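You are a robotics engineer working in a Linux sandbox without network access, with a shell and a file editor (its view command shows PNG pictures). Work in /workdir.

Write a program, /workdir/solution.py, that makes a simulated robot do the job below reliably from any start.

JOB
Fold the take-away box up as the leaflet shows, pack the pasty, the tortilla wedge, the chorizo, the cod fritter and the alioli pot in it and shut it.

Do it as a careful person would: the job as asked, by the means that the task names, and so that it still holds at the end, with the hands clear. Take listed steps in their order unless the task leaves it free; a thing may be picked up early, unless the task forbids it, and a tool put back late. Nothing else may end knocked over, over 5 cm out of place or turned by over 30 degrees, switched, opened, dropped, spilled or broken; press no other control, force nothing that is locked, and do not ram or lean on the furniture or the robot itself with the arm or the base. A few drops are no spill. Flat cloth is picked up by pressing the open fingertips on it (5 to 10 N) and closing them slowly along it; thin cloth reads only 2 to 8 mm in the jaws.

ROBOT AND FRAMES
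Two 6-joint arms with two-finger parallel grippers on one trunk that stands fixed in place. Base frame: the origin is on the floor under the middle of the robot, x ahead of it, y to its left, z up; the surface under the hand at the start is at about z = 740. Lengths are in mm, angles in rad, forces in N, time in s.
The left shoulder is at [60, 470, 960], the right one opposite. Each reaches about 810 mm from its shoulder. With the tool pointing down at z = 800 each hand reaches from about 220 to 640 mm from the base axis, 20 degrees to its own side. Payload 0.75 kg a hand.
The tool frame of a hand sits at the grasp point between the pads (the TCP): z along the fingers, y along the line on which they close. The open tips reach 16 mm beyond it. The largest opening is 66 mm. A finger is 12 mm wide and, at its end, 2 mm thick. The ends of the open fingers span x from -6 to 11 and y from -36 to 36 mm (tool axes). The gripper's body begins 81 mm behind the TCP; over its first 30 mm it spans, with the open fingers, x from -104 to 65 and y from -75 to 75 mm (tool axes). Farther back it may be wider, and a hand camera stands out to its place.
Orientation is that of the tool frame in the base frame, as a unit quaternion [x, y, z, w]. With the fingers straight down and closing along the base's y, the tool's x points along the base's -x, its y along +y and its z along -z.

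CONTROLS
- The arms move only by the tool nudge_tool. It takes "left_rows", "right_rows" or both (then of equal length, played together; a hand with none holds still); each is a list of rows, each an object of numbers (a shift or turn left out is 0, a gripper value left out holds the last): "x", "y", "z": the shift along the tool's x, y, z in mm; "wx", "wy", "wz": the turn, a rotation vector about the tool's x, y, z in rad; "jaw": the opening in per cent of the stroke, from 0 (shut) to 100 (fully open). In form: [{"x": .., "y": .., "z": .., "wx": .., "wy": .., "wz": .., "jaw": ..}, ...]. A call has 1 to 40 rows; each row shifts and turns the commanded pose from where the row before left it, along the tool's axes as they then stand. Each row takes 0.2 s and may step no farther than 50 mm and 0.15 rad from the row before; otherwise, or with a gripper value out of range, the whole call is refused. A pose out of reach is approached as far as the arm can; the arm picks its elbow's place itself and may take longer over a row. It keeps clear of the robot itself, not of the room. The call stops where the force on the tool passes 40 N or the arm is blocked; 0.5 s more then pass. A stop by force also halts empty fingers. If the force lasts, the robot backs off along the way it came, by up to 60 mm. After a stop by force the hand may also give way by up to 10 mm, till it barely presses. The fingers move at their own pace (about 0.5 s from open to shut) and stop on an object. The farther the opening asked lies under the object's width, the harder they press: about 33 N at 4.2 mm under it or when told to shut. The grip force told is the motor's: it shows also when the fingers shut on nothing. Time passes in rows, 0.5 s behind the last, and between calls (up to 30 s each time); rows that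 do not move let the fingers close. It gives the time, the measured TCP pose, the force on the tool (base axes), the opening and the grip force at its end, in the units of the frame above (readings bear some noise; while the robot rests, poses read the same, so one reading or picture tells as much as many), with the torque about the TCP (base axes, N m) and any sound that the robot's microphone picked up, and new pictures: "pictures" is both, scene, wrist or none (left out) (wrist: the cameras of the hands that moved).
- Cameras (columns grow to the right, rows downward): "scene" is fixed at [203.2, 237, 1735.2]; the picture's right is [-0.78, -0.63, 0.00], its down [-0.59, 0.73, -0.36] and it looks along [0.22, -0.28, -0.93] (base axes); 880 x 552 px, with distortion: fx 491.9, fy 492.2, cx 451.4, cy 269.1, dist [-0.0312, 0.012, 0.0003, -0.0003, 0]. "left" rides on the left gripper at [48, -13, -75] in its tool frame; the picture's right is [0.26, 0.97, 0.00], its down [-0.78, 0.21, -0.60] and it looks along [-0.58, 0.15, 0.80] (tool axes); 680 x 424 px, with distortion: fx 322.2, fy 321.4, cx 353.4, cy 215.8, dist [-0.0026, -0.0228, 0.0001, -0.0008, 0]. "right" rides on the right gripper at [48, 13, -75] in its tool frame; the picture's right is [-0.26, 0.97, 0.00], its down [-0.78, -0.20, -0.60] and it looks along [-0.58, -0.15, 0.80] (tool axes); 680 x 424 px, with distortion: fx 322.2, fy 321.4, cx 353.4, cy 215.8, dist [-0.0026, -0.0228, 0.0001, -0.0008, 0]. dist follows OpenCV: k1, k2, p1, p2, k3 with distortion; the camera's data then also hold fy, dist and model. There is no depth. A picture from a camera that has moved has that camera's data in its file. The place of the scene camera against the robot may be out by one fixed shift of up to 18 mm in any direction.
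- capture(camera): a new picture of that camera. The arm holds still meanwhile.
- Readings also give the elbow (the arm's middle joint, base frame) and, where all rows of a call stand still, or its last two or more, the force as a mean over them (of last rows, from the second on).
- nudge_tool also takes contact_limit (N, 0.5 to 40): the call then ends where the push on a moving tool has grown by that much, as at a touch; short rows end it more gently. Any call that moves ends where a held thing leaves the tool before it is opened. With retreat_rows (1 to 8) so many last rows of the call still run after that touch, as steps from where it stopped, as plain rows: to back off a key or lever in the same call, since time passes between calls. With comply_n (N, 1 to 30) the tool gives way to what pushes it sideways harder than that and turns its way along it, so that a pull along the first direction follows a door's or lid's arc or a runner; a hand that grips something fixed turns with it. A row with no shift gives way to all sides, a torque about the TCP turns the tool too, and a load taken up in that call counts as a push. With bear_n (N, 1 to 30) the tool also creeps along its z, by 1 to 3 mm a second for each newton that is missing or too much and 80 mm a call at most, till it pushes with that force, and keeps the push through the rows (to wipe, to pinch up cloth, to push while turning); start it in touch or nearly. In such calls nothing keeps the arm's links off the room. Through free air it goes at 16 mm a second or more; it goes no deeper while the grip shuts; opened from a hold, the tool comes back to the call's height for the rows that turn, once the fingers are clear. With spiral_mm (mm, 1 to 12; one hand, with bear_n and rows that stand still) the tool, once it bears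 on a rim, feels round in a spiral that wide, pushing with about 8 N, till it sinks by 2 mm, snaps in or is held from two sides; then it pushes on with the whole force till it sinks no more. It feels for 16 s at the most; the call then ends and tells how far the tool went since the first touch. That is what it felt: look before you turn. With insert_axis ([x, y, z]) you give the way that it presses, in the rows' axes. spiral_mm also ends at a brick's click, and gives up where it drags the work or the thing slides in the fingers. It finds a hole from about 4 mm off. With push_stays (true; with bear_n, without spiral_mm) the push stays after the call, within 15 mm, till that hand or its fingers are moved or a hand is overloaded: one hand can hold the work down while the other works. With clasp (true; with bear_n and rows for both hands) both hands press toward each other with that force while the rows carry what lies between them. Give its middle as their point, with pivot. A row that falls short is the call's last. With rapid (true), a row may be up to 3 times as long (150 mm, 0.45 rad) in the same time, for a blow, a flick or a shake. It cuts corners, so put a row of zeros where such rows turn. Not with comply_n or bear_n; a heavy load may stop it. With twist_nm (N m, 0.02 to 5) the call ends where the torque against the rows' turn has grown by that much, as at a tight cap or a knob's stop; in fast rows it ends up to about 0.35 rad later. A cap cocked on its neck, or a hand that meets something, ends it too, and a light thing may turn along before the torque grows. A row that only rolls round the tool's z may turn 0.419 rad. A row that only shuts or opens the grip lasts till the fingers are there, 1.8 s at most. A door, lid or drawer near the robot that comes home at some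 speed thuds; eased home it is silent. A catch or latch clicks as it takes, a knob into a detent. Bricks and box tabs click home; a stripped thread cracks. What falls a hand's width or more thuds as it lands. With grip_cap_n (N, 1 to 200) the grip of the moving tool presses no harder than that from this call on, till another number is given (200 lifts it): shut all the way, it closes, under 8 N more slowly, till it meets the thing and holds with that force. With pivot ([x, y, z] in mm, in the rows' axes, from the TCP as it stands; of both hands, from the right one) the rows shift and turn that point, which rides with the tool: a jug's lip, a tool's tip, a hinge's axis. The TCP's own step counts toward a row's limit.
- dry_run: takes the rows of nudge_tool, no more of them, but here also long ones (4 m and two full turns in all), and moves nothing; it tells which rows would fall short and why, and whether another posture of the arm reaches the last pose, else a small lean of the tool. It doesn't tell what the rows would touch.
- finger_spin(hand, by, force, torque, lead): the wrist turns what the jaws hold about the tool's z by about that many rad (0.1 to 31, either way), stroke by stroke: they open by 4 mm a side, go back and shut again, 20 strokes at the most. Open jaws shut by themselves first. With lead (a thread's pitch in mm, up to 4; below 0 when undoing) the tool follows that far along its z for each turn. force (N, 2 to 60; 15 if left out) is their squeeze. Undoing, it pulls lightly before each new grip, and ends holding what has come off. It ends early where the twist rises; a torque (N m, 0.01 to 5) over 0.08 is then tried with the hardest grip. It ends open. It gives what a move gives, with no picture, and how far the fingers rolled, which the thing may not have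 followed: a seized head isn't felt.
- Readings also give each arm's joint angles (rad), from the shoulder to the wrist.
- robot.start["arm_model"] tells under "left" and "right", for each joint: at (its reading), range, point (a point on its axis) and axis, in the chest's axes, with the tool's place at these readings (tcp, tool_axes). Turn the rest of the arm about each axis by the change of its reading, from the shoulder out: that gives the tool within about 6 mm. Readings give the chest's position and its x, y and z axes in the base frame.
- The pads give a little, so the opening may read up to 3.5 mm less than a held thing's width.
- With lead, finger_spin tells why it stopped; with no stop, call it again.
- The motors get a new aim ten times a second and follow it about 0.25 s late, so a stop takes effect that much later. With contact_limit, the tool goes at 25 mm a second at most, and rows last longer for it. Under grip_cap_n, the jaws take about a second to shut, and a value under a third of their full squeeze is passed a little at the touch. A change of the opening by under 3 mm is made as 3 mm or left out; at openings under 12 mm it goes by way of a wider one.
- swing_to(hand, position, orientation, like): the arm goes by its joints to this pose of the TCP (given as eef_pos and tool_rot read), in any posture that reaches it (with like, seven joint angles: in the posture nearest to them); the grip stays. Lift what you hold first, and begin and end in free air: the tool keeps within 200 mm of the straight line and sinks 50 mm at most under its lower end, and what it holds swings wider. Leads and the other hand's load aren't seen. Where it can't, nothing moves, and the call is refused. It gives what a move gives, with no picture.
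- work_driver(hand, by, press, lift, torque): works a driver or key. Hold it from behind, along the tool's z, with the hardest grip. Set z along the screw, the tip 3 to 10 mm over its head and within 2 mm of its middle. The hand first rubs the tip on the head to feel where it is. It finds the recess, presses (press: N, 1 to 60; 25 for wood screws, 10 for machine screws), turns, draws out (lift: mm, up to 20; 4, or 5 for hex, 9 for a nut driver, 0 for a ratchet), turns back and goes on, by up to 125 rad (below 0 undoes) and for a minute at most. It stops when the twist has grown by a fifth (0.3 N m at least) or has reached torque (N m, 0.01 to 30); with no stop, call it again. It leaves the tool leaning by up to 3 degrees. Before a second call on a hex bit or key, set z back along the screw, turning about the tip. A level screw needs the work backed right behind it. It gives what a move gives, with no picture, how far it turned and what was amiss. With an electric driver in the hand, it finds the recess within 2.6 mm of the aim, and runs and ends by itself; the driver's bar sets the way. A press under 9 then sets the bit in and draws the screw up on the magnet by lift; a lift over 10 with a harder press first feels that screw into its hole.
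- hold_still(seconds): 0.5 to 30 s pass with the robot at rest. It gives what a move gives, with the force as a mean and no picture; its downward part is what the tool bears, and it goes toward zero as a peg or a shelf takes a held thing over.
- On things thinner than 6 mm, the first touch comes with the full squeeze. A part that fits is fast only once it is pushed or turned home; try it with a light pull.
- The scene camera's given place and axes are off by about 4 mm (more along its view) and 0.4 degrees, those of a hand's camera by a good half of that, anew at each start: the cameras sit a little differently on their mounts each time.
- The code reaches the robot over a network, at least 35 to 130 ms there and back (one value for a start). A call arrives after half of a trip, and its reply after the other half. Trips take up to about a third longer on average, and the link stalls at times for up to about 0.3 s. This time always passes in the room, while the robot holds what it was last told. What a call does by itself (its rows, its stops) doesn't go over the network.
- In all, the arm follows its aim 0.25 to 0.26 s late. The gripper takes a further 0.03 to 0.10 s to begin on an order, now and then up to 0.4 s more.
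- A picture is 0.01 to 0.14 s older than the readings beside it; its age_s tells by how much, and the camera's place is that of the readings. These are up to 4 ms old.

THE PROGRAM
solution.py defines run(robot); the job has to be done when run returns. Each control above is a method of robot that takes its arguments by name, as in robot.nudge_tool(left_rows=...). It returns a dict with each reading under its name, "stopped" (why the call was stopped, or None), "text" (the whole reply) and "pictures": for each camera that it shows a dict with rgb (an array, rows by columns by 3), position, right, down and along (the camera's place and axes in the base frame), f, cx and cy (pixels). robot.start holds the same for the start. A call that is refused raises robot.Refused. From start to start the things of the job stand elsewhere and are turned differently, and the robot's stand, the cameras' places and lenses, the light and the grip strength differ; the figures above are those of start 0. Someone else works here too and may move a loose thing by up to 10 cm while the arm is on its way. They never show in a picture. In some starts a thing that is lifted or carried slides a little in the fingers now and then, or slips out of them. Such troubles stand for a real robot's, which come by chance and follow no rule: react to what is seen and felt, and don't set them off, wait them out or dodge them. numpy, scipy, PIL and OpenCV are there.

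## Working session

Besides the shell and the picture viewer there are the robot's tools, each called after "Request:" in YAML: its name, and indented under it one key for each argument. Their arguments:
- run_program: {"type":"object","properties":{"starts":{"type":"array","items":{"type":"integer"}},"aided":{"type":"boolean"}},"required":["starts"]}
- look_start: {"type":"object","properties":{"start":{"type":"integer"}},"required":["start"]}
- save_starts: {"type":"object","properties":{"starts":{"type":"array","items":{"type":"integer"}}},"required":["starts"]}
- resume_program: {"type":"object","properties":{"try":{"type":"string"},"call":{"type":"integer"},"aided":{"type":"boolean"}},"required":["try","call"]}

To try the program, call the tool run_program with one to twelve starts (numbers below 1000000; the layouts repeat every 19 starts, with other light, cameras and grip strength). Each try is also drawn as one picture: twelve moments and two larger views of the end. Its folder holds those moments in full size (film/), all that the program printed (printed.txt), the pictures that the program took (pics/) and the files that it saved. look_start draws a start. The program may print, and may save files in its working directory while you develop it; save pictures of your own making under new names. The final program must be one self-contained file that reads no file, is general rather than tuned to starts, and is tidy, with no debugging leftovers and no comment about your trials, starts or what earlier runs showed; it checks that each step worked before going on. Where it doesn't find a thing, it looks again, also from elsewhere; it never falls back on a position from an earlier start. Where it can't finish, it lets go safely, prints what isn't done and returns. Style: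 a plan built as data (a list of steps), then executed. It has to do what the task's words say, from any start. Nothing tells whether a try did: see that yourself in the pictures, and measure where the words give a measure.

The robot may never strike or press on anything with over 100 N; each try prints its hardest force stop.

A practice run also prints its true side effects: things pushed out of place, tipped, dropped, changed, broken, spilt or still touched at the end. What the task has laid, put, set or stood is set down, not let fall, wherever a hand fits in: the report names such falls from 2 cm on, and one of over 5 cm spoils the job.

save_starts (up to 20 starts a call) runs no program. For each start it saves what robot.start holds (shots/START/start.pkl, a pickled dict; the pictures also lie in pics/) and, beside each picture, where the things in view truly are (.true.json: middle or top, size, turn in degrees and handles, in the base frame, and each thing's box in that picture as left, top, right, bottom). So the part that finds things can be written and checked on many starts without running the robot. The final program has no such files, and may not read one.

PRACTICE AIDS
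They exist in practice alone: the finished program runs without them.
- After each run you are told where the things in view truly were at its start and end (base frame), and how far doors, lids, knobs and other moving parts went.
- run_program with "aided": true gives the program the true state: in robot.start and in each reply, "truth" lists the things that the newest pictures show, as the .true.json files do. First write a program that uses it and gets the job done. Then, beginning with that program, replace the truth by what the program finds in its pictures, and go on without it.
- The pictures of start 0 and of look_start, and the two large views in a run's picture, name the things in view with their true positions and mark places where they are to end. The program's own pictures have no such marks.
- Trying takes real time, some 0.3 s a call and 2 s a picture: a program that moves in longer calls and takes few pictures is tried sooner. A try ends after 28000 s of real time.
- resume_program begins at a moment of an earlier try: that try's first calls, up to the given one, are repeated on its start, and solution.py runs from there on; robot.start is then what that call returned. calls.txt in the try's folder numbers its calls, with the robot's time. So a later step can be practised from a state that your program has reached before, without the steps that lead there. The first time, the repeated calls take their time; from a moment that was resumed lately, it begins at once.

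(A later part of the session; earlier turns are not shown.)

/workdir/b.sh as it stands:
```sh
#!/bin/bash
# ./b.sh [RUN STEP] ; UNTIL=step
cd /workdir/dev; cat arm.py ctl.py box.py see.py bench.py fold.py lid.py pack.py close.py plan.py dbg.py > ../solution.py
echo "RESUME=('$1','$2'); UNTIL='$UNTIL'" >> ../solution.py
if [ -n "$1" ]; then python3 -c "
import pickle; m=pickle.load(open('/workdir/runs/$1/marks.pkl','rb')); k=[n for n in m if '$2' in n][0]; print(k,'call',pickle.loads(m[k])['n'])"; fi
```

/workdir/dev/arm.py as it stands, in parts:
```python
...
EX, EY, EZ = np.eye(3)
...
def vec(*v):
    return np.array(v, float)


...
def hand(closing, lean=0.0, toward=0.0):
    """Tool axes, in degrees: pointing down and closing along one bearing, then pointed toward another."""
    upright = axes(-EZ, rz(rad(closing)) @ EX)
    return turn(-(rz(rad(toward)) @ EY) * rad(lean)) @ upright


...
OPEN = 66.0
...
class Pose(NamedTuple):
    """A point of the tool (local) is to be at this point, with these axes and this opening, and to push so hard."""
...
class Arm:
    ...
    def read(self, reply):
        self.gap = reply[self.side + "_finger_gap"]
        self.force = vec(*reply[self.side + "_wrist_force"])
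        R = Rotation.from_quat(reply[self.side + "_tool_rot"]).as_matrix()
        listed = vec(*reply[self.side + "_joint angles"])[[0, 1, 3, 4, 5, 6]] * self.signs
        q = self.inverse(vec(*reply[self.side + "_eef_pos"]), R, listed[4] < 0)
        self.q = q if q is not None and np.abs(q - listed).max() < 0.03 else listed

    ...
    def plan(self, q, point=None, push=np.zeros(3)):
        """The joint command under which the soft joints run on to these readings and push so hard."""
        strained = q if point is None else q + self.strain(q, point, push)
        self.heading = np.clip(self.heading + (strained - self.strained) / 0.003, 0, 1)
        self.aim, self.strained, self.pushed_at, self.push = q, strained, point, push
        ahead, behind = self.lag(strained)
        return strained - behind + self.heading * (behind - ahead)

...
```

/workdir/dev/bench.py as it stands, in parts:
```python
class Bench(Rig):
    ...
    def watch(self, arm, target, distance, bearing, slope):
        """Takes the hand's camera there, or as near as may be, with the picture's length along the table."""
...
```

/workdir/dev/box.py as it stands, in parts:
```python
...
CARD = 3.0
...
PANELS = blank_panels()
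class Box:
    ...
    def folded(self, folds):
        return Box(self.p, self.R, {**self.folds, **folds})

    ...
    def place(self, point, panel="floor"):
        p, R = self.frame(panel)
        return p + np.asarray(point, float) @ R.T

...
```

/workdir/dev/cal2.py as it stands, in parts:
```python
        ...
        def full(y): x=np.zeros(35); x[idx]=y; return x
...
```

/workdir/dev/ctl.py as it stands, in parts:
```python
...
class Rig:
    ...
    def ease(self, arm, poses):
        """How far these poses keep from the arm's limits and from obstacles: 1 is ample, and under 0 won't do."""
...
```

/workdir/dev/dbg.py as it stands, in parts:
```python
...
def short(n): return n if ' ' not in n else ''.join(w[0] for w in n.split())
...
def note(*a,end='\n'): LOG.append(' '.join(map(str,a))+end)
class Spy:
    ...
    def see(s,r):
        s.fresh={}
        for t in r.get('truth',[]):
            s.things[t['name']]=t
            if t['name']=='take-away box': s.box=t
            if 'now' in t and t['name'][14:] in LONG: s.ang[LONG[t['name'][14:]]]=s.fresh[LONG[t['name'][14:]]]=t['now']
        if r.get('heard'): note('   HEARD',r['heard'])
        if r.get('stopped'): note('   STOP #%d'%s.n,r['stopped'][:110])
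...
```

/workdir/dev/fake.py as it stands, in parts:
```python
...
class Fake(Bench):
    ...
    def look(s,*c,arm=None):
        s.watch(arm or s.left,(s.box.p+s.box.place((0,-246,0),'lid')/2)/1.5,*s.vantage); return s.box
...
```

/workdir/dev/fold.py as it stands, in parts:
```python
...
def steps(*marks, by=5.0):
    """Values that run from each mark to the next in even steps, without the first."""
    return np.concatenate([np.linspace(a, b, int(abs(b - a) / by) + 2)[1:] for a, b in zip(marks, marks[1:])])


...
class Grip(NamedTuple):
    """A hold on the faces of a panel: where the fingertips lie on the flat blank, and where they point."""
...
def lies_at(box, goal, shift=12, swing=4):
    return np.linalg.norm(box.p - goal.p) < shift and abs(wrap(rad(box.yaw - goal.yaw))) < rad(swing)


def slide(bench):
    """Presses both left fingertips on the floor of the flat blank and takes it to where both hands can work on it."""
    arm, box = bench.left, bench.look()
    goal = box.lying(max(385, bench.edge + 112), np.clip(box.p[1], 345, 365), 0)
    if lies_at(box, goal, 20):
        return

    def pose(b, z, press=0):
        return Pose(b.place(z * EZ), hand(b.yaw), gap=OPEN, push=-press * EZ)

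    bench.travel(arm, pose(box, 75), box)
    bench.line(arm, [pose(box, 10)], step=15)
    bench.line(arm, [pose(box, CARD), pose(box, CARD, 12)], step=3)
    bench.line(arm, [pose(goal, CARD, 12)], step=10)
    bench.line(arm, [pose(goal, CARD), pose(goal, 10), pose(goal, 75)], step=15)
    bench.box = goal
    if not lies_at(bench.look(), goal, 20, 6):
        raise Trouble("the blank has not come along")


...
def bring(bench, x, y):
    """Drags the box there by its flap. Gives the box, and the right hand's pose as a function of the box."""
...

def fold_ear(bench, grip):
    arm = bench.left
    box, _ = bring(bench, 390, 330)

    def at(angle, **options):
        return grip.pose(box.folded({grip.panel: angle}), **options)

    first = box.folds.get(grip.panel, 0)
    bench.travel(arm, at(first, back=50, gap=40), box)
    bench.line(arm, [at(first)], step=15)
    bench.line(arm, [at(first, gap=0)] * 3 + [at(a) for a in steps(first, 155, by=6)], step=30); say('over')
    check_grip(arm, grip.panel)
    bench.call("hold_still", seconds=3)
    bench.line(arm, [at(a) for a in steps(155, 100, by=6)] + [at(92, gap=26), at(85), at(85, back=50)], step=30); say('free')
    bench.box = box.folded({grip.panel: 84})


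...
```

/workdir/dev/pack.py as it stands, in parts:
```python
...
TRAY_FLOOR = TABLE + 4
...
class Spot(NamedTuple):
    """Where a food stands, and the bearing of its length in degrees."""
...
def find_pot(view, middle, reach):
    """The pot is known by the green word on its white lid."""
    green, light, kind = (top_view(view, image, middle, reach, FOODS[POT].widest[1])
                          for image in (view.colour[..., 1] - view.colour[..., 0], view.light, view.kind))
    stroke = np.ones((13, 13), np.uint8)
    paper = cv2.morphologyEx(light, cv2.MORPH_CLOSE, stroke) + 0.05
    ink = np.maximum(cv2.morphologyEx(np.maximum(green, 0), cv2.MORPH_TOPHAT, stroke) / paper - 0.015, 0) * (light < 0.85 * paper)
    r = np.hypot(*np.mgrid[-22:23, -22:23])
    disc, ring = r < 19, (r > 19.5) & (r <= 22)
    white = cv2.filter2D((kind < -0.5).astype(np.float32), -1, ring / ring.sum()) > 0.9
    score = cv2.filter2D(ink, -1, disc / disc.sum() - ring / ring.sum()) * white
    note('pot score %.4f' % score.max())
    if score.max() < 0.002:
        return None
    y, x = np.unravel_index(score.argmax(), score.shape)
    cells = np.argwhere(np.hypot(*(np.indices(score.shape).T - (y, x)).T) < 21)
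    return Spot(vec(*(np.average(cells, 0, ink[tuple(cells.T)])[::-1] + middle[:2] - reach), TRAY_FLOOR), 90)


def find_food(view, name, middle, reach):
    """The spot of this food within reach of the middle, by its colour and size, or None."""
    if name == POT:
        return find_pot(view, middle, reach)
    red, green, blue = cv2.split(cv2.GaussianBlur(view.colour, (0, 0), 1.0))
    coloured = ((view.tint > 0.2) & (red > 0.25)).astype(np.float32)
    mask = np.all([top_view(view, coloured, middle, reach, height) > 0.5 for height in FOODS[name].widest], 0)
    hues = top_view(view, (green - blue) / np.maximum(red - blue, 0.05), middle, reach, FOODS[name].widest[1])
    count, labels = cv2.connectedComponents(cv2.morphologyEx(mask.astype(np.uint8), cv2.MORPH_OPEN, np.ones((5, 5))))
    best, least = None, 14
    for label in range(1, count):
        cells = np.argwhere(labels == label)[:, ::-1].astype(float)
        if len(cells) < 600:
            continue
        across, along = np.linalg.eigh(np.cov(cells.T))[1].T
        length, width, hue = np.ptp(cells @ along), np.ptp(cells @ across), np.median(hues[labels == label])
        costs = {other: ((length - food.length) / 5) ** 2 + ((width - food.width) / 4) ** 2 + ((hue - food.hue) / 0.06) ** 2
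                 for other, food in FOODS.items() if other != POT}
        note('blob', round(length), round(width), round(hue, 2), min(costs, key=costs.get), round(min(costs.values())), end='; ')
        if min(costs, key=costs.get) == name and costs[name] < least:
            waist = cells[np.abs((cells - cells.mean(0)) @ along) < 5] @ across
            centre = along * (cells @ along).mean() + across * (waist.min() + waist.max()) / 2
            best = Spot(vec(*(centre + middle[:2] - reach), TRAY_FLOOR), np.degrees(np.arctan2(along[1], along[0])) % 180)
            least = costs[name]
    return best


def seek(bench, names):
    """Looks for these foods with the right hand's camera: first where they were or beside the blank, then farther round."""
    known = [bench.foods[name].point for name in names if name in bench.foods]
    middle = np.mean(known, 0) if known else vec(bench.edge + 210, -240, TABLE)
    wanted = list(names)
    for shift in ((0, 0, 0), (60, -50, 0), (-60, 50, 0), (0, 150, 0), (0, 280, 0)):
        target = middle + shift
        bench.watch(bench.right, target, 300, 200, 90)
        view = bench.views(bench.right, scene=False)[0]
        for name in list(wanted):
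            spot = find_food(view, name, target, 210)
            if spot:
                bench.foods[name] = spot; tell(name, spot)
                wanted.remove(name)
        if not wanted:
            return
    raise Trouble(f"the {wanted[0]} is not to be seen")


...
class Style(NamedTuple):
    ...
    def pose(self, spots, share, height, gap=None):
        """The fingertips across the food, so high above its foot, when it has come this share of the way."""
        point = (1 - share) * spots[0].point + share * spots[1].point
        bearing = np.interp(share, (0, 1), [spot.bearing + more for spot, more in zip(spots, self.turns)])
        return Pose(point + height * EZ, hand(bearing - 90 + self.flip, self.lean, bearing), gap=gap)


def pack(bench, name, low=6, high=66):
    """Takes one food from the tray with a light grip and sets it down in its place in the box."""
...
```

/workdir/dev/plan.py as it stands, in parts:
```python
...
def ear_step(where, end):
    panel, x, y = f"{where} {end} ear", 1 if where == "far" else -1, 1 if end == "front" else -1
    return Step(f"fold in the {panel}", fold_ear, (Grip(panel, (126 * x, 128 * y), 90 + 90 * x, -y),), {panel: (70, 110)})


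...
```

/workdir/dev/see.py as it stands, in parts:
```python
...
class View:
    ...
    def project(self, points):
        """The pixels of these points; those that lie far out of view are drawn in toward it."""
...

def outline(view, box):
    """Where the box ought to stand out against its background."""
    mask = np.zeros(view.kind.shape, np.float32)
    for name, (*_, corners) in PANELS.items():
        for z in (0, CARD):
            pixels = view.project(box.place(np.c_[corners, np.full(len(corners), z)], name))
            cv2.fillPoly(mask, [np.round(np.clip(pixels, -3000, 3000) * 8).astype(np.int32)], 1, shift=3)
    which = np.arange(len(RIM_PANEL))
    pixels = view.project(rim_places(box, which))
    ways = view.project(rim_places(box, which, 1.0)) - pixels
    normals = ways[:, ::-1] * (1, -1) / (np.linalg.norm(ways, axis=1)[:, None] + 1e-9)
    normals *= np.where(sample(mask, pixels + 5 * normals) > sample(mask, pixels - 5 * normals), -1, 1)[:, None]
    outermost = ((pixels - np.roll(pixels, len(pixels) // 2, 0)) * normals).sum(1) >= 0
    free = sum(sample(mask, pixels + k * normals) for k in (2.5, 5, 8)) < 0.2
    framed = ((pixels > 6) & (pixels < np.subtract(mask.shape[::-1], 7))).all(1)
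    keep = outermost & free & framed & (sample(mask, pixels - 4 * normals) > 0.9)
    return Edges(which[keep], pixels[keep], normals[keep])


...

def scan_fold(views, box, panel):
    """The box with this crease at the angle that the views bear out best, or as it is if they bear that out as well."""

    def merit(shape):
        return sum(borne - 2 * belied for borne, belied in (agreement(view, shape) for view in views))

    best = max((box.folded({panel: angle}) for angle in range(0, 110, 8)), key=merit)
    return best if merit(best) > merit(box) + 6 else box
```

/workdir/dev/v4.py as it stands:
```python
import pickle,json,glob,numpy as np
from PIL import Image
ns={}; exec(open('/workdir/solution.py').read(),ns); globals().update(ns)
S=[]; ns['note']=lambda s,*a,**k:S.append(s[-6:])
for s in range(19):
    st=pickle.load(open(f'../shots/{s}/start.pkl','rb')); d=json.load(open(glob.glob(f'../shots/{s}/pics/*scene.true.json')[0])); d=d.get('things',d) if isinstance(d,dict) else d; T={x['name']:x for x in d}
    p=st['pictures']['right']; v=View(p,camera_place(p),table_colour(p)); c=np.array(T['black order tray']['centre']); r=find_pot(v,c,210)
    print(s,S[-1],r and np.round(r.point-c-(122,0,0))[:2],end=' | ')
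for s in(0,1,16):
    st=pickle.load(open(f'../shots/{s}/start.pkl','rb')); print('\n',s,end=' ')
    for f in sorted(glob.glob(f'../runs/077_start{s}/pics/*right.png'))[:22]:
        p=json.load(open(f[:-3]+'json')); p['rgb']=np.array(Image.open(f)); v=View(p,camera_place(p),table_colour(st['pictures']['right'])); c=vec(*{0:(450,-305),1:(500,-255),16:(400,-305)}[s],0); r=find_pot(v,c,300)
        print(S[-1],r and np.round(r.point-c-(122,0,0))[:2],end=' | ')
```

```bash
cd /workdir; python3 - <<'E'
import re
def sub(f,a,b,n=1):
    s=open(f).read(); assert a in s,(f,a); open(f,'w').write(s.replace(a,b) if n==0 else s.replace(a,b,n))
s=open('dev/pack.py').read()
a=s.index("    r = np.hypot(*np.mgrid[-22:23"); b=s.index("def find_food")
s=s[:a]+'''    r = np.hypot(*np.mgrid[-29:30, -29:30])
    disc, ring, beyond = (band / band.sum() for band in (r < 19, (r > 20) & (r <= 24), (r > 25) & (r <= 29)))
    score = cv2.filter2D(ink, -1, disc - ring) * (cv2.filter2D((kind < -0.5).astype(np.float32), -1, ring) > 0.7)
    note('pot score %.4f' % score.max())
    if score.max() < 0.0015:
        return None
    rim = np.where(score > 0.7 * score.max(), cv2.filter2D(paper, -1, ring - beyond), -1)
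    return Spot(vec(*(np.unravel_index(rim.argmax(), rim.shape)[::-1] + middle[:2] - reach), TRAY_FLOOR), 90)


'''+s[b:]
s=s.replace("bench.watch(bench.right, target, 300, 200, 90)","bench.watch(bench.right, target, 310, 180, 74)")
open('dev/pack.py','w').write(s)
# slide
sub('dev/fold.py',"return Pose(b.place(z * EZ), hand(b.yaw), gap=OPEN, push=-press * EZ)","return Pose(b.place((0, -65, z)), hand(b.yaw), gap=OPEN, push=-press * EZ)")
sub('dev/fold.py',"    if lies_at(box, goal, 20):\n        return\n","    if lies_at(box, goal, 30, 10):\n        return\n")
sub('dev/fold.py',"if not lies_at(bench.look(), goal, 20, 6):","if not lies_at(bench.look(), goal, 30, 10):")
# ears
sub('dev/fold.py','''def fold_ear(bench, grip):
    arm = bench.left
    box, _ = bring(bench, 390, 330)
''','''def fold_ear(bench, ear, x, y):
    """Takes the ear from above and turns it in, well past square; x and y are the signs of its corner."""
    arm = bench.left
    box, _ = bring(bench, 395, 330)

    def merit(grip):
        poses = [grip.pose(box, back=50)] + [grip.pose(box.folded({ear: a})) for a in steps(0, 155, by=8)]
        return min(bench.ease(arm, poses), 1)

    grip = max((Grip(ear, (126 * x, 128 * y), 90 + 90 * x + slant * x * y, inner)
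                for slant in (0, 12, 24) for inner in (-y, y)), key=merit); note(grip, merit(grip))
''')
sub('dev/plan.py',"(Grip(panel, (126 * x, 128 * y), 90 + 90 * x, -y),)","(panel, x, y)")
# scan_fold
sub('dev/see.py','''def outline(view, box):
    """Where the box ought to stand out against its background."""
    mask = np.zeros(view.kind.shape, np.float32)
    for name, (*_, corners) in PANELS.items():
        for z in (0, CARD):
            pixels = view.project(box.place(np.c_[corners, np.full(len(corners), z)], name))
            cv2.fillPoly(mask, [np.round(np.clip(pixels, -3000, 3000) * 8).astype(np.int32)], 1, shift=3)
    which''','''def silhouette(view, box):
    mask = np.zeros(view.kind.shape, np.float32)
    for name, (*_, corners) in PANELS.items():
        for z in (0, CARD):
            pixels = view.project(box.place(np.c_[corners, np.full(len(corners), z)], name))
            cv2.fillPoly(mask, [np.round(np.clip(pixels, -3000, 3000) * 8).astype(np.int32)], 1, shift=3)
    return mask


def outline(view, box):
    """Where the box ought to stand out against its background."""
    mask = silhouette(view, box)
    which''')
s=open('dev/see.py').read()
a=s.index("def scan_fold")
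s=s[:a]+'''def mismatch(view, box):
    """The area, in square millimetres, in which the picture shows card for table or table for card."""
    mask = silhouette(view, box)
    wrong = np.where(mask > 0, view.kind < -0.5, view.kind > 0.5).astype(np.uint8)
    scale = np.linalg.norm(box.p - view.place[0]) / view.focal[0]
    return cv2.erode(wrong, np.ones((3, 3), np.uint8)).sum() * scale ** 2


def scan_fold(views, box, panel):
    """The box with this crease at the angle that the views bear out best, or as it is if they bear that out as well."""

    def cost(shape):
        return sum(mismatch(view, shape) for view in views)

    best = min((box.folded({panel: angle}) for angle in range(0, 110, 8)), key=cost)
    note('scan', short(panel), best.folds[panel], round(cost(box) - cost(best)), end=';')
    return best if cost(best) < cost(box) - 200 else box
'''
open('dev/see.py','w').write(s)
E
./b.sh; cd dev; python3 v4.py | head -1; python3 fake.py 1 2>&1 | cut -c1-170
```

```text
0 0.0039 [-2. -3.] | 1 0.0034 [-17.  -6.] | 2 0.0011 None | 3 0.0038 [12.  2.] | 4 0.0022 [-19.  13.] | 5 0.0050 [ 7. -6.] | 6 0.0050 [11. -8.] | 7 0.0082 [ 18. -11.] | 8 0.0050 [  5. -10.] | 9 0.0030 [-3. -6.] | 10 0.0074 [ 8. 25.] | 11 0.0030 [-10.  -2.] | 12 0.0073 [-2.  9.] | 13 0.0029 [13.  2.] | 14 0.0051 [-16. -11.] | 15 0.0043 [-1. -1.] | 16 0.0037 [4. 1.] | 17 0.0048 [  7. -15.] | 18 0.0030 [-5. -4.] | 
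1 | gauge the left arm | l jump 0.08 reach 593 q4 0.44 lim 0.17 room 79 rows 372 | 0.9s
1 | gauge the right arm | l jump 0.07 reach 480 q4 0.91 lim 0.75 room 136 rows 35 | r jump 0.09 reach 598 q4 0.36 lim 0.16 room 50 rows 283 | 0.7s
1 | find the food | r jump 0.06 reach 537 q4 0.46 lim 0.41 room 71 rows 53 | 0.1s
1 | lay the blank ready | l jump 0.06 reach 527 q4 0.69 lim 0.37 room 77 rows 74 | 0.1s
1 | take hold of the flap | l jump 0.07 reach 533 q4 0.58 lim 0.19 room 37 rows 103 | r jump 0.32 reach 545 q4 0.54 lim 0.34 room 49 rows 113 | 0.1s
1 | fold up the near side | r jump 0.16 reach 562 q4 0.69 lim 0.30 room 72 rows 18 | l jump 0.23 reach 539 q4 0.60 lim 0.21 room 23 rows 122 | 0.1s
1 | fold up the far side | r jump 0.26 reach 459 q4 0.41 lim 0.55 room 74 rows 18 | l jump 0.45 reach 579 q4 0.44 lim 0.19 room 18 rows 93 | 0.1s
1 | fold in the far back ear | l jump 0.11 reach 546 q4 1.15 lim 0.21 room 101 rows 87 | 0.1s
1 | fold in the far front ear | l jump 0.11 reach 529 q4 1.03 lim 0.21 room 101 rows 94 | 0.1s
1 | fold in the near front ear | l jump 0.09 reach 529 q4 0.58 lim 0.21 room 38 rows 112 | 0.1s
1 | fold in the near back ear | l jump 0.11 reach 529 q4 0.48 lim 0.21 room 43 rows 99 | 0.1s
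1 | crease the front wall | r jump 0.23 reach 535 q4 0.48 lim 0.58 room 63 rows 23 | l jump 0.20 reach 550 q4 0.75 lim 0.15 room 29 rows 125 | 0.1s
1 | roll the front wall over the | l jump 0.17 reach 550 q4 0.62 lim 0.15 room 62 rows 148 | 0.1s
1 | click the tabs into their sl | l jump 0.06 reach 550 q4 0.65 lim 0.15 room 85 rows 57 | 0.0s
1 | fold up the back wall | r jump 0.20 reach 587 q4 0.86 lim 0.51 room 135 rows 57 | l jump 0.06 reach 599 q4 0.55 lim 0.15 room 47 rows 103 | 0.1s
1 | turn the box toward the food | l jump 0.08 reach 589 q4 0.76 lim 0.12 room 63 rows 145 | 0.1s
1 | fold the near wing | r jump 0.06 reach 547 q4 0.72 lim 0.25 room 48 rows 49 | l jump 0.14 reach 536 q4 0.72 lim 0.30 room 88 rows 89 | 0.1s
1 | press the crease of the near | l jump 0.07 reach 529 q4 0.76 lim 0.30 room 95 rows 124 | 0.5s
1 | fold the far wing | l jump 0.17 reach 521 q4 0.52 lim 0.30 room 8 rows 122 | 0.2s
1 | press the crease of the far  | l jump 0.13 reach 516 q4 0.48 lim 0.31 room 25 rows 131 | 1.2s
1 | fold the flap | l jump 0.32 reach 538 q4 0.36 lim 0.21 room 33 rows 120 | 0.2s
1 | draw the box near | r jump 0.06 reach 540 q4 0.66 lim 0.26 room 48 rows 47 | l jump 0.03 reach 533 q4 1.94 lim 0.22 room 140 rows 4.00 | 0.0s
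1 | pack the alioli pot | r jump 0.05 reach 548 q4 0.70 lim 0.25 room 38 rows 137 | l jump 0.00 reach 519 q4 1.94 lim 0.26 room 140 rows 1.00 | 0.3s
1 | pack the cod fritter | r jump 0.06 reach 581 q4 0.45 lim 0.11 room 23 rows 174 | l jump 0.00 reach 519 q4 1.94 lim 0.26 room 140 rows 1.00 | 0.2s
1 | pack the pasty | r jump 0.06 reach 578 q4 0.68 lim 0.25 room 47 rows 132 | l jump 0.00 reach 519 q4 1.94 lim 0.26 room 140 rows 1.00 | 0.2s
1 | pack the tortilla wedge | r jump 0.08 reach 558 q4 0.70 lim 0.26 room 53 rows 126 | l jump 0.00 reach 519 q4 1.94 lim 0.26 room 140 rows 1.00 | 0.2s
1 | pack the chorizo | r jump 0.08 reach 569 q4 0.82 lim 0.21 room 53 rows 123 | l jump 0.00 reach 519 q4 1.94 lim 0.26 room 140 rows 1.00 | 0.2s
1 | shut the box | r jump 0.19 reach 580 q4 0.60 lim 0.34 room 10 rows 176 | l jump 0.15 reach 525 q4 0.57 lim 0.28 room 36 rows 148 | 0.2s
```

```bash
cd /workdir; python3 - <<'E'
def sub(f,a,b,n=1):
    s=open(f).read(); assert a in s,(f,a); open(f,'w').write(s.replace(a,b) if n==0 else s.replace(a,b,n))
sub('dev/pack.py',"disc, ring, beyond = (band / band.sum() for band in (r < 19, (r > 20) & (r <= 24), (r > 25) & (r <= 29)))","disc, ring, lid, beyond = (band / band.sum() for band in (r < 19, abs(r - 21) < 1.3, abs(r - 22.5) < 2, abs(r - 27) < 2))")
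sub('dev/pack.py',"-1, ring) > 0.7)","-1, ring) > 0.93)")
sub('dev/pack.py',"cv2.filter2D(paper, -1, ring - beyond)","cv2.filter2D(paper, -1, lid - beyond)")
E
./b.sh; cd dev; python3 v4.py
```

```text
0 0.0000 None | 1 0.0029 [-16.  -6.] | 2 0.0000 None | 3 0.0038 [12.  2.] | 4 0.0022 [-18.  13.] | 5 0.0050 [ 7. -6.] | 6 0.0050 [11. -8.] | 7 0.0046 [ 2. 19.] | 8 0.0050 [  6. -10.] | 9 0.0030 [-2. -6.] | 10 0.0041 [ -6. -16.] | 11 0.0030 [-10.  -2.] | 12 0.0073 [-2.  9.] | 13 0.0029 [13.  2.] | 14 0.0051 [-16. -11.] | 15 0.0043 [-1. -1.] | 16 0.0000 None | 17 0.0048 [  7. -15.] | 18 0.0030 [-5. -4.] | 
 0 0.0000 None | 0.0000 None | 0.0000 None | 0.0001 None | 0.0000 None | 0.0001 None | 0.0000 None | 0.0001 None | 0.0000 None | 0.0000 None | 0.0061 [12. -2.] | 0.0050 [6. 5.] | 0.0037 [3. 1.] | 0.0000 None | 0.0007 None | 0.0001 None | 0.0054 [3. 9.] | 0.0052 [-2.  4.] | 0.0000 None | 0.0058 [15.  3.] | 0.0002 None | 0.0054 [3. 7.] | 
 1 0.0029 [-16.  -6.] | 0.0000 None | 0.0000 None | 0.0000 None | 0.0000 None | 0.0000 None | 0.0000 None | 0.0000 None | 0.0000 None | 0.0000 None | 0.0001 None | 0.0055 [-3. -2.] | 
 16 0.0000 None | 0.0003 None | 0.0002 None | 0.0001 None | 0.0001 None | 0.0000 None | 0.0000 None | 0.0000 None | 0.0000 None | 0.0000 None | 0.0000 None | 0.0000 None | 0.0057 [-4.  3.] | 
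```

Request:
run_program:
  starts: [0,1,16,5]
  aided: true

```text
start 0: the program ran to its end; ended at 589 s after 198 calls; force stops 0; side effects: tapas box flap is still touched; picture: runs/078_start0/film.png
truly, at the start (base frame, mm): take-away box middle [458.0, 229.0, 741.0], turned 180.0 degrees; pasty middle [328.0, -305.0, 754.0], turned -86.0 degrees; take-away box inside top [458.0, 227.0, 743.0], turned 180.0 degrees; tortilla wedge middle [390.0, -305.0, 757.0], turned -90.0 degrees; chorizo middle [452.0, -305.0, 756.0], turned -96.0 degrees; cod fritter middle [510.0, -305.0, 758.0], turned -82.0 degrees; alioli pot middle [572.0, -305.0, 759.0], turned -90.0 degrees; black order tray middle [450.0, -305.0, 746.0], turned -90.0 degrees; take-away box right back ear middle [338.0, 104.0, 741.0], turned to 0.0 degrees (shut 90.0, open 0.0); take-away box right lid wing middle [347.0, -20.0, 741.0], turned to 0.0 degrees (shut 90.0, open 0.0); take-away box lid flap middle [458.0, -133.0, 741.0], turned to 0.0 degrees (shut 90.0, open 0.0); take-away box back wall middle [458.0, 103.0, 741.0], turned to -0.0 degrees (shut 90.0, open 0.0); take-away box lid middle [458.0, -17.0, 741.0], turned to 0.0 degrees (shut 90.0, open 0.0); take-away box right side middle [338.0, 229.0, 741.0], turned to 0.0 degrees (shut 90.0, open 0.0); take-away box left lid wing middle [569.0, -21.0, 741.0], turned to 0.0 degrees (shut 90.0, open 0.0); take-away box left back ear middle [578.0, 104.0, 741.0], turned to 0.0 degrees (shut 90.0, open 0.0)
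truly, at the end (base frame, mm): take-away box middle [391.0, 300.0, 780.0], turned 179.0 degrees; pasty middle [328.0, -305.0, 754.0], turned -86.0 degrees; take-away box inside top [391.0, 298.0, 781.0], turned 179.0 degrees; tortilla wedge middle [390.0, -305.0, 757.0], turned -90.0 degrees; chorizo middle [452.0, -305.0, 756.0], turned -96.0 degrees; cod fritter middle [510.0, -305.0, 758.0], turned -82.0 degrees; alioli pot middle [572.0, -305.0, 759.0], turned -90.0 degrees; take-away box lid flap middle [347.0, -38.0, 868.0], turned to 8.0 degrees (shut 90.0, open 0.0); take-away box inner wall middle [395.0, 480.0, 779.0], turned to -1.4 degrees (shut 90.0, open 0.0); take-away box wall top middle [394.0, 453.0, 780.0], turned to -1.5 degrees (shut 90.0, open 0.0); take-away box front wall middle [393.0, 426.0, 780.0], turned to -0.2 degrees (shut 90.0, open 0.0); take-away box left front ear middle [449.0, 400.0, 836.0], turned to 84.0 degrees (shut 90.0, open 0.0); take-away box right front ear middle [315.0, 400.0, 778.0], turned to 88.0 degrees (shut 90.0, open 0.0); take-away box lid middle [370.0, 64.0, 819.0], turned to 26.4 degrees (shut 90.0, open 0.0); take-away box left lid wing middle [471.0, 59.0, 864.0], turned to 0.0 degrees (shut 90.0, open 0.0); take-away box right lid wing middle [268.0, 63.0, 776.0], turned to 0.0 degrees (shut 90.0, open 0.0)
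truly, parts that move: take-away box right back ear turns from 90 (shut) to 0 (open) degrees: 0 at the start, -7.2 to 153.8 on the way, 87.8 at the end; take-away box right lid wing turns from 90 (shut) to 0 (open) degrees: 0 at the start, 0 to 0 on the way, 0 at the end; take-away box lid flap turns from 90 (shut) to 0 (open) degrees: 0 at the start, 0 to 9.1 on the way, 8 at the end; take-away box back wall turns from 90 (shut) to 0 (open) degrees: -0 at the start, -0.6 to 1.6 on the way, 0.2 at the end; take-away box lid turns from 90 (shut) to 0 (open) degrees: 0 at the start, 0 to 56.3 on the way, 26.4 at the end; take-away box right side turns from 90 (shut) to 0 (open) degrees: 0 at the start, 0 to 139.4 on the way, 78.7 at the end; take-away box left lid wing turns from 90 (shut) to 0 (open) degrees: 0 at the start, 0 to 0 on the way, 0 at the end; take-away box left back ear turns from 90 (shut) to 0 (open) degrees: 0 at the start, -0.9 to 147.7 on the way, 84.4 at the end
lay the blank ready | the blank has not come along;
crease the front wall | the left hand has no hold on the liner; the left hand has no hold on the liner; the left hand has no hold on the liner;
GAVE UP
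real 874 s

start 1: the program ran to its end; ended at 611 s after 201 calls; force stops 0; side effects: tapas box flap is still touched; picture: runs/078_start1/film.png
truly, at the start (base frame, mm): take-away box middle [506.0, 265.0, 741.0], turned 179.0 degrees; pasty middle [378.0, -255.0, 754.0], turned -86.0 degrees; take-away box inside top [506.0, 263.0, 743.0], turned 179.0 degrees; tortilla wedge middle [440.0, -255.0, 757.0], turned -90.0 degrees; chorizo middle [502.0, -255.0, 756.0], turned -96.0 degrees; cod fritter middle [560.0, -255.0, 758.0], turned -82.0 degrees; alioli pot middle [622.0, -255.0, 759.0], turned -90.0 degrees; black order tray middle [500.0, -255.0, 746.0], turned -90.0 degrees; take-away box lid flap middle [500.0, -97.0, 741.0], turned to 0.0 degrees (shut 90.0, open 0.0); take-away box right back ear middle [383.0, 142.0, 741.0], turned to 0.0 degrees (shut 90.0, open 0.0); take-away box right lid wing middle [391.0, 17.0, 741.0], turned to 0.0 degrees (shut 90.0, open 0.0); take-away box right side middle [385.0, 267.0, 741.0], turned to 0.0 degrees (shut 90.0, open 0.0); take-away box lid middle [502.0, 19.0, 741.0], turned to 0.0 degrees (shut 90.0, open 0.0); take-away box back wall middle [504.0, 139.0, 741.0], turned to -0.0 degrees (shut 90.0, open 0.0); take-away box left lid wing middle [613.0, 14.0, 741.0], turned to 0.0 degrees (shut 90.0, open 0.0)
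truly, at the end (base frame, mm): take-away box middle [399.0, 295.0, 778.0], turned 179.0 degrees; pasty middle [378.0, -255.0, 754.0], turned -86.0 degrees; take-away box inside top [399.0, 293.0, 779.0], turned 179.0 degrees; tortilla wedge middle [440.0, -255.0, 757.0], turned -90.0 degrees; cod fritter middle [560.0, -255.0, 758.0], turned -82.0 degrees; alioli pot middle [622.0, -255.0, 759.0], turned -90.0 degrees; take-away box lid flap middle [354.0, -42.0, 870.0], turned to 7.2 degrees (shut 90.0, open 0.0); take-away box inner wall middle [403.0, 475.0, 778.0], turned to -0.4 degrees (shut 90.0, open 0.0); take-away box wall top middle [403.0, 448.0, 778.0], turned to -0.4 degrees (shut 90.0, open 0.0); take-away box front wall middle [402.0, 420.0, 778.0], turned to -0.1 degrees (shut 90.0, open 0.0); take-away box left front ear middle [458.0, 394.0, 833.0], turned to 84.3 degrees (shut 90.0, open 0.0); take-away box right front ear middle [322.0, 395.0, 778.0], turned to 88.2 degrees (shut 90.0, open 0.0); take-away box lid middle [377.0, 59.0, 818.0], turned to 27.2 degrees (shut 90.0, open 0.0); take-away box left lid wing middle [480.0, 54.0, 861.0], turned to 0.0 degrees (shut 90.0, open 0.0); take-away box right lid wing middle [274.0, 59.0, 778.0], turned to 0.0 degrees (shut 90.0, open 0.0); take-away box left side middle [485.0, 293.0, 838.0], turned to 77.8 degrees (shut 90.0, open 0.0)
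truly, parts that move: take-away box lid flap turns from 90 (shut) to 0 (open) degrees: 0 at the start, 0 to 8.6 on the way, 7.2 at the end; take-away box right back ear turns from 90 (shut) to 0 (open) degrees: 0 at the start, -6.9 to 148.7 on the way, 85.1 at the end; take-away box right lid wing turns from 90 (shut) to 0 (open) degrees: 0 at the start, 0 to 0 on the way, 0 at the end; take-away box right side turns from 90 (shut) to 0 (open) degrees: 0 at the start, 0 to 139.2 on the way, 77.2 at the end; take-away box lid turns from 90 (shut) to 0 (open) degrees: 0 at the start, 0 to 56.8 on the way, 27.2 at the end; take-away box back wall turns from 90 (shut) to 0 (open) degrees: -0 at the start, -0.3 to 2.1 on the way, 0.2 at the end; take-away box left lid wing turns from 90 (shut) to 0 (open) degrees: 0 at the start, 0 to 0 on the way, 0 at the end; take-away box wall top turns from 90 (shut) to 0 (open) degrees: -0 at the start, -1.8 to 0.1 on the way, -0.4 at the end
take hold of the flap | the right hand has no hold on the flap;
crease the front wall | the left hand has no hold on the liner; the left hand has no hold on the liner; the left hand has no hold on the liner;
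GAVE UP
real 934 s

start 16: the program ran to its end; ended at 389 s after 138 calls; force stops 0; side effects: tapas box flap is still touched; tapas box right side is still touched; picture: runs/078_start16/film.png
truly, at the start (base frame, mm): take-away box middle [419.0, 214.0, 741.0], turned 169.0 degrees; pasty middle [278.0, -305.0, 754.0], turned -86.0 degrees; take-away box inside top [419.0, 212.0, 743.0], turned 169.0 degrees; tortilla wedge middle [340.0, -305.0, 757.0], turned -90.0 degrees; chorizo middle [402.0, -305.0, 756.0], turned -96.0 degrees; cod fritter middle [460.0, -305.0, 758.0], turned -82.0 degrees; alioli pot middle [522.0, -305.0, 759.0], turned -90.0 degrees; black order tray middle [400.0, -305.0, 746.0], turned -90.0 degrees; take-away box back wall middle [396.0, 90.0, 741.0], turned to -0.0 degrees (shut 90.0, open 0.0); take-away box lid middle [374.0, -29.0, 741.0], turned to 0.0 degrees (shut 90.0, open 0.0); take-away box right back ear middle [278.0, 113.0, 741.0], turned to 0.0 degrees (shut 90.0, open 0.0); take-away box right lid wing middle [265.0, -11.0, 741.0], turned to 0.0 degrees (shut 90.0, open 0.0); take-away box left back ear middle [515.0, 68.0, 741.0], turned to 0.0 degrees (shut 90.0, open 0.0); take-away box left lid wing middle [483.0, -52.0, 741.0], turned to 0.0 degrees (shut 90.0, open 0.0); take-away box lid flap middle [353.0, -143.0, 741.0], turned to 0.0 degrees (shut 90.0, open 0.0); take-away box right side middle [301.0, 236.0, 741.0], turned to 0.0 degrees (shut 90.0, open 0.0)
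truly, at the end (base frame, mm): take-away box middle [460.0, 314.0, 802.0], turned 178.0 degrees; pasty middle [278.0, -305.0, 754.0], turned -86.0 degrees; take-away box inside top [461.0, 312.0, 803.0], turned 178.0 degrees; tortilla wedge middle [340.0, -305.0, 757.0], turned -90.0 degrees; chorizo middle [402.0, -305.0, 756.0], turned -96.0 degrees; take-away box lid flap middle [491.0, -25.0, 893.0], turned to 6.4 degrees (shut 90.0, open 0.0); take-away box right side middle [355.0, 318.0, 860.0], turned to 13.3 degrees (shut 90.0, open 0.0); take-away box right back ear middle [350.0, 193.0, 859.0], turned to 0.1 degrees (shut 90.0, open 0.0); take-away box lid middle [471.0, 78.0, 842.0], turned to 27.3 degrees (shut 90.0, open 0.0); take-away box right front ear middle [360.0, 445.0, 859.0], turned to -0.0 degrees (shut 90.0, open 0.0); take-away box left lid wing middle [571.0, 71.0, 795.0], turned to 0.0 degrees (shut 90.0, open 0.0); take-away box right lid wing middle [372.0, 79.0, 893.0], turned to 0.0 degrees (shut 90.0, open 0.0); take-away box back wall middle [455.0, 188.0, 802.0], turned to 0.4 degrees (shut 90.0, open 0.0); take-away box front wall middle [465.0, 439.0, 802.0], turned to -0.1 degrees (shut 90.0, open 0.0); box leaflet middle [673.0, 43.0, 873.0], turned -94.0 degrees; take-away box wall top middle [466.0, 467.0, 802.0], turned to -0.0 degrees (shut 90.0, open 0.0)
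truly, parts that move: take-away box back wall turns from 90 (shut) to 0 (open) degrees: -0 at the start, -0.8 to 0.9 on the way, 0.4 at the end; take-away box lid turns from 90 (shut) to 0 (open) degrees: 0 at the start, 0 to 57.1 on the way, 27.3 at the end; take-away box right back ear turns from 90 (shut) to 0 (open) degrees: 0 at the start, 0 to 0.1 on the way, 0.1 at the end; take-away box right lid wing turns from 90 (shut) to 0 (open) degrees: 0 at the start, 0 to 0 on the way, 0 at the end; take-away box left back ear turns from 90 (shut) to 0 (open) degrees: 0 at the start, 0 to 1 on the way, 1 at the end; take-away box left lid wing turns from 90 (shut) to 0 (open) degrees: 0 at the start, 0 to 0 on the way, 0 at the end; take-away box lid flap turns from 90 (shut) to 0 (open) degrees: 0 at the start, 0 to 8.3 on the way, 6.4 at the end; take-away box right side turns from 90 (shut) to 0 (open) degrees: 0 at the start, -0.5 to 14.5 on the way, 13.3 at the end
lay the blank ready | the blank has not come along;
fold up the near side | the left hand has no hold on the near side; the left hand has no hold on the near side; the left hand has no hold on the near side;
GAVE UP
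real 542 s

start 5: the program ran to its end; ended at 1239 s after 429 calls; force stops 0; side effects: none; picture: runs/078_start5/film.png
truly, at the start (base frame, mm): take-away box middle [429.0, 267.0, 741.0], turned -179.0 degrees; pasty middle [278.0, -255.0, 754.0], turned -86.0 degrees; take-away box inside top [429.0, 265.0, 743.0], turned -179.0 degrees; tortilla wedge middle [340.0, -255.0, 757.0], turned -90.0 degrees; chorizo middle [402.0, -255.0, 756.0], turned -96.0 degrees; cod fritter middle [460.0, -255.0, 758.0], turned -82.0 degrees; alioli pot middle [522.0, -255.0, 759.0], turned -90.0 degrees; take-away box right back ear middle [311.0, 139.0, 741.0], turned to 0.0 degrees (shut 90.0, open 0.0); take-away box right lid wing middle [323.0, 15.0, 741.0], turned to 0.0 degrees (shut 90.0, open 0.0); take-away box back wall middle [431.0, 141.0, 741.0], turned to -0.0 degrees (shut 90.0, open 0.0); take-away box lid middle [434.0, 21.0, 741.0], turned to 0.0 degrees (shut 90.0, open 0.0); black order tray middle [400.0, -255.0, 746.0], turned -90.0 degrees; take-away box right side middle [308.0, 265.0, 741.0], turned to 0.0 degrees (shut 90.0, open 0.0); take-away box lid flap middle [436.0, -95.0, 741.0], turned to 0.0 degrees (shut 90.0, open 0.0); take-away box left lid wing middle [544.0, 20.0, 741.0], turned to 0.0 degrees (shut 90.0, open 0.0); take-away box left back ear middle [552.0, 144.0, 741.0], turned to 0.0 degrees (shut 90.0, open 0.0)
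truly, at the end (base frame, mm): take-away box middle [371.0, 20.0, 741.0], turned -3.0 degrees; take-away box lid middle [371.0, 27.0, 791.0], turned to 91.8 degrees (shut 90.0, open 0.0); take-away box back wall middle [376.0, 123.0, 766.0], turned to 87.3 degrees (shut 90.0, open 0.0); black order tray middle [403.0, -242.0, 746.0], turned -91.0 degrees; take-away box left lid wing middle [281.0, 28.0, 772.0], turned to 96.2 degrees (shut 90.0, open 0.0); take-away box left side middle [274.0, 25.0, 766.0], turned to 89.4 degrees (shut 90.0, open 0.0); take-away box right lid wing middle [461.0, 19.0, 772.0], turned to 95.3 degrees (shut 90.0, open 0.0); take-away box right side middle [467.0, 15.0, 766.0], turned to 91.4 degrees (shut 90.0, open 0.0); take-away box wall top middle [366.0, -78.0, 790.0], turned to 83.6 degrees (shut 90.0, open 0.0); take-away box lid flap middle [366.0, -70.0, 773.0], turned to 87.7 degrees (shut 90.0, open 0.0); take-away box inner wall middle [366.0, -74.0, 767.0], turned to 95.5 degrees (shut 90.0, open 0.0); take-away box front wall middle [366.0, -82.0, 766.0], turned to 89.4 degrees (shut 90.0, open 0.0); box leaflet middle [672.0, 130.0, 873.0], turned -91.0 degrees
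truly, parts that move: take-away box right back ear turns from 90 (shut) to 0 (open) degrees: 0 at the start, -7.8 to 155.2 on the way, 89.5 at the end; take-away box right lid wing turns from 90 (shut) to 0 (open) degrees: 0 at the start, -0.4 to 160.9 on the way, 95.3 at the end; take-away box back wall turns from 90 (shut) to 0 (open) degrees: -0 at the start, -2.8 to 90.5 on the way, 87.3 at the end; take-away box lid turns from 90 (shut) to 0 (open) degrees: 0 at the start, 0 to 91.8 on the way, 91.8 at the end; take-away box right side turns from 90 (shut) to 0 (open) degrees: 0 at the start, 0 to 139.7 on the way, 91.4 at the end; take-away box lid flap turns from 90 (shut) to 0 (open) degrees: 0 at the start, -10.3 to 136.1 on the way, 87.7 at the end; take-away box left lid wing turns from 90 (shut) to 0 (open) degrees: 0 at the start, 0 to 162.3 on the way, 96.2 at the end; take-away box left back ear turns from 90 (shut) to 0 (open) degrees: 0 at the start, -0.9 to 142.7 on the way, 89.4 at the end
fold up the back wall | the right hand can't reach [ 396.  -10. 1004.];
ALL DONE
real 2003 s
```

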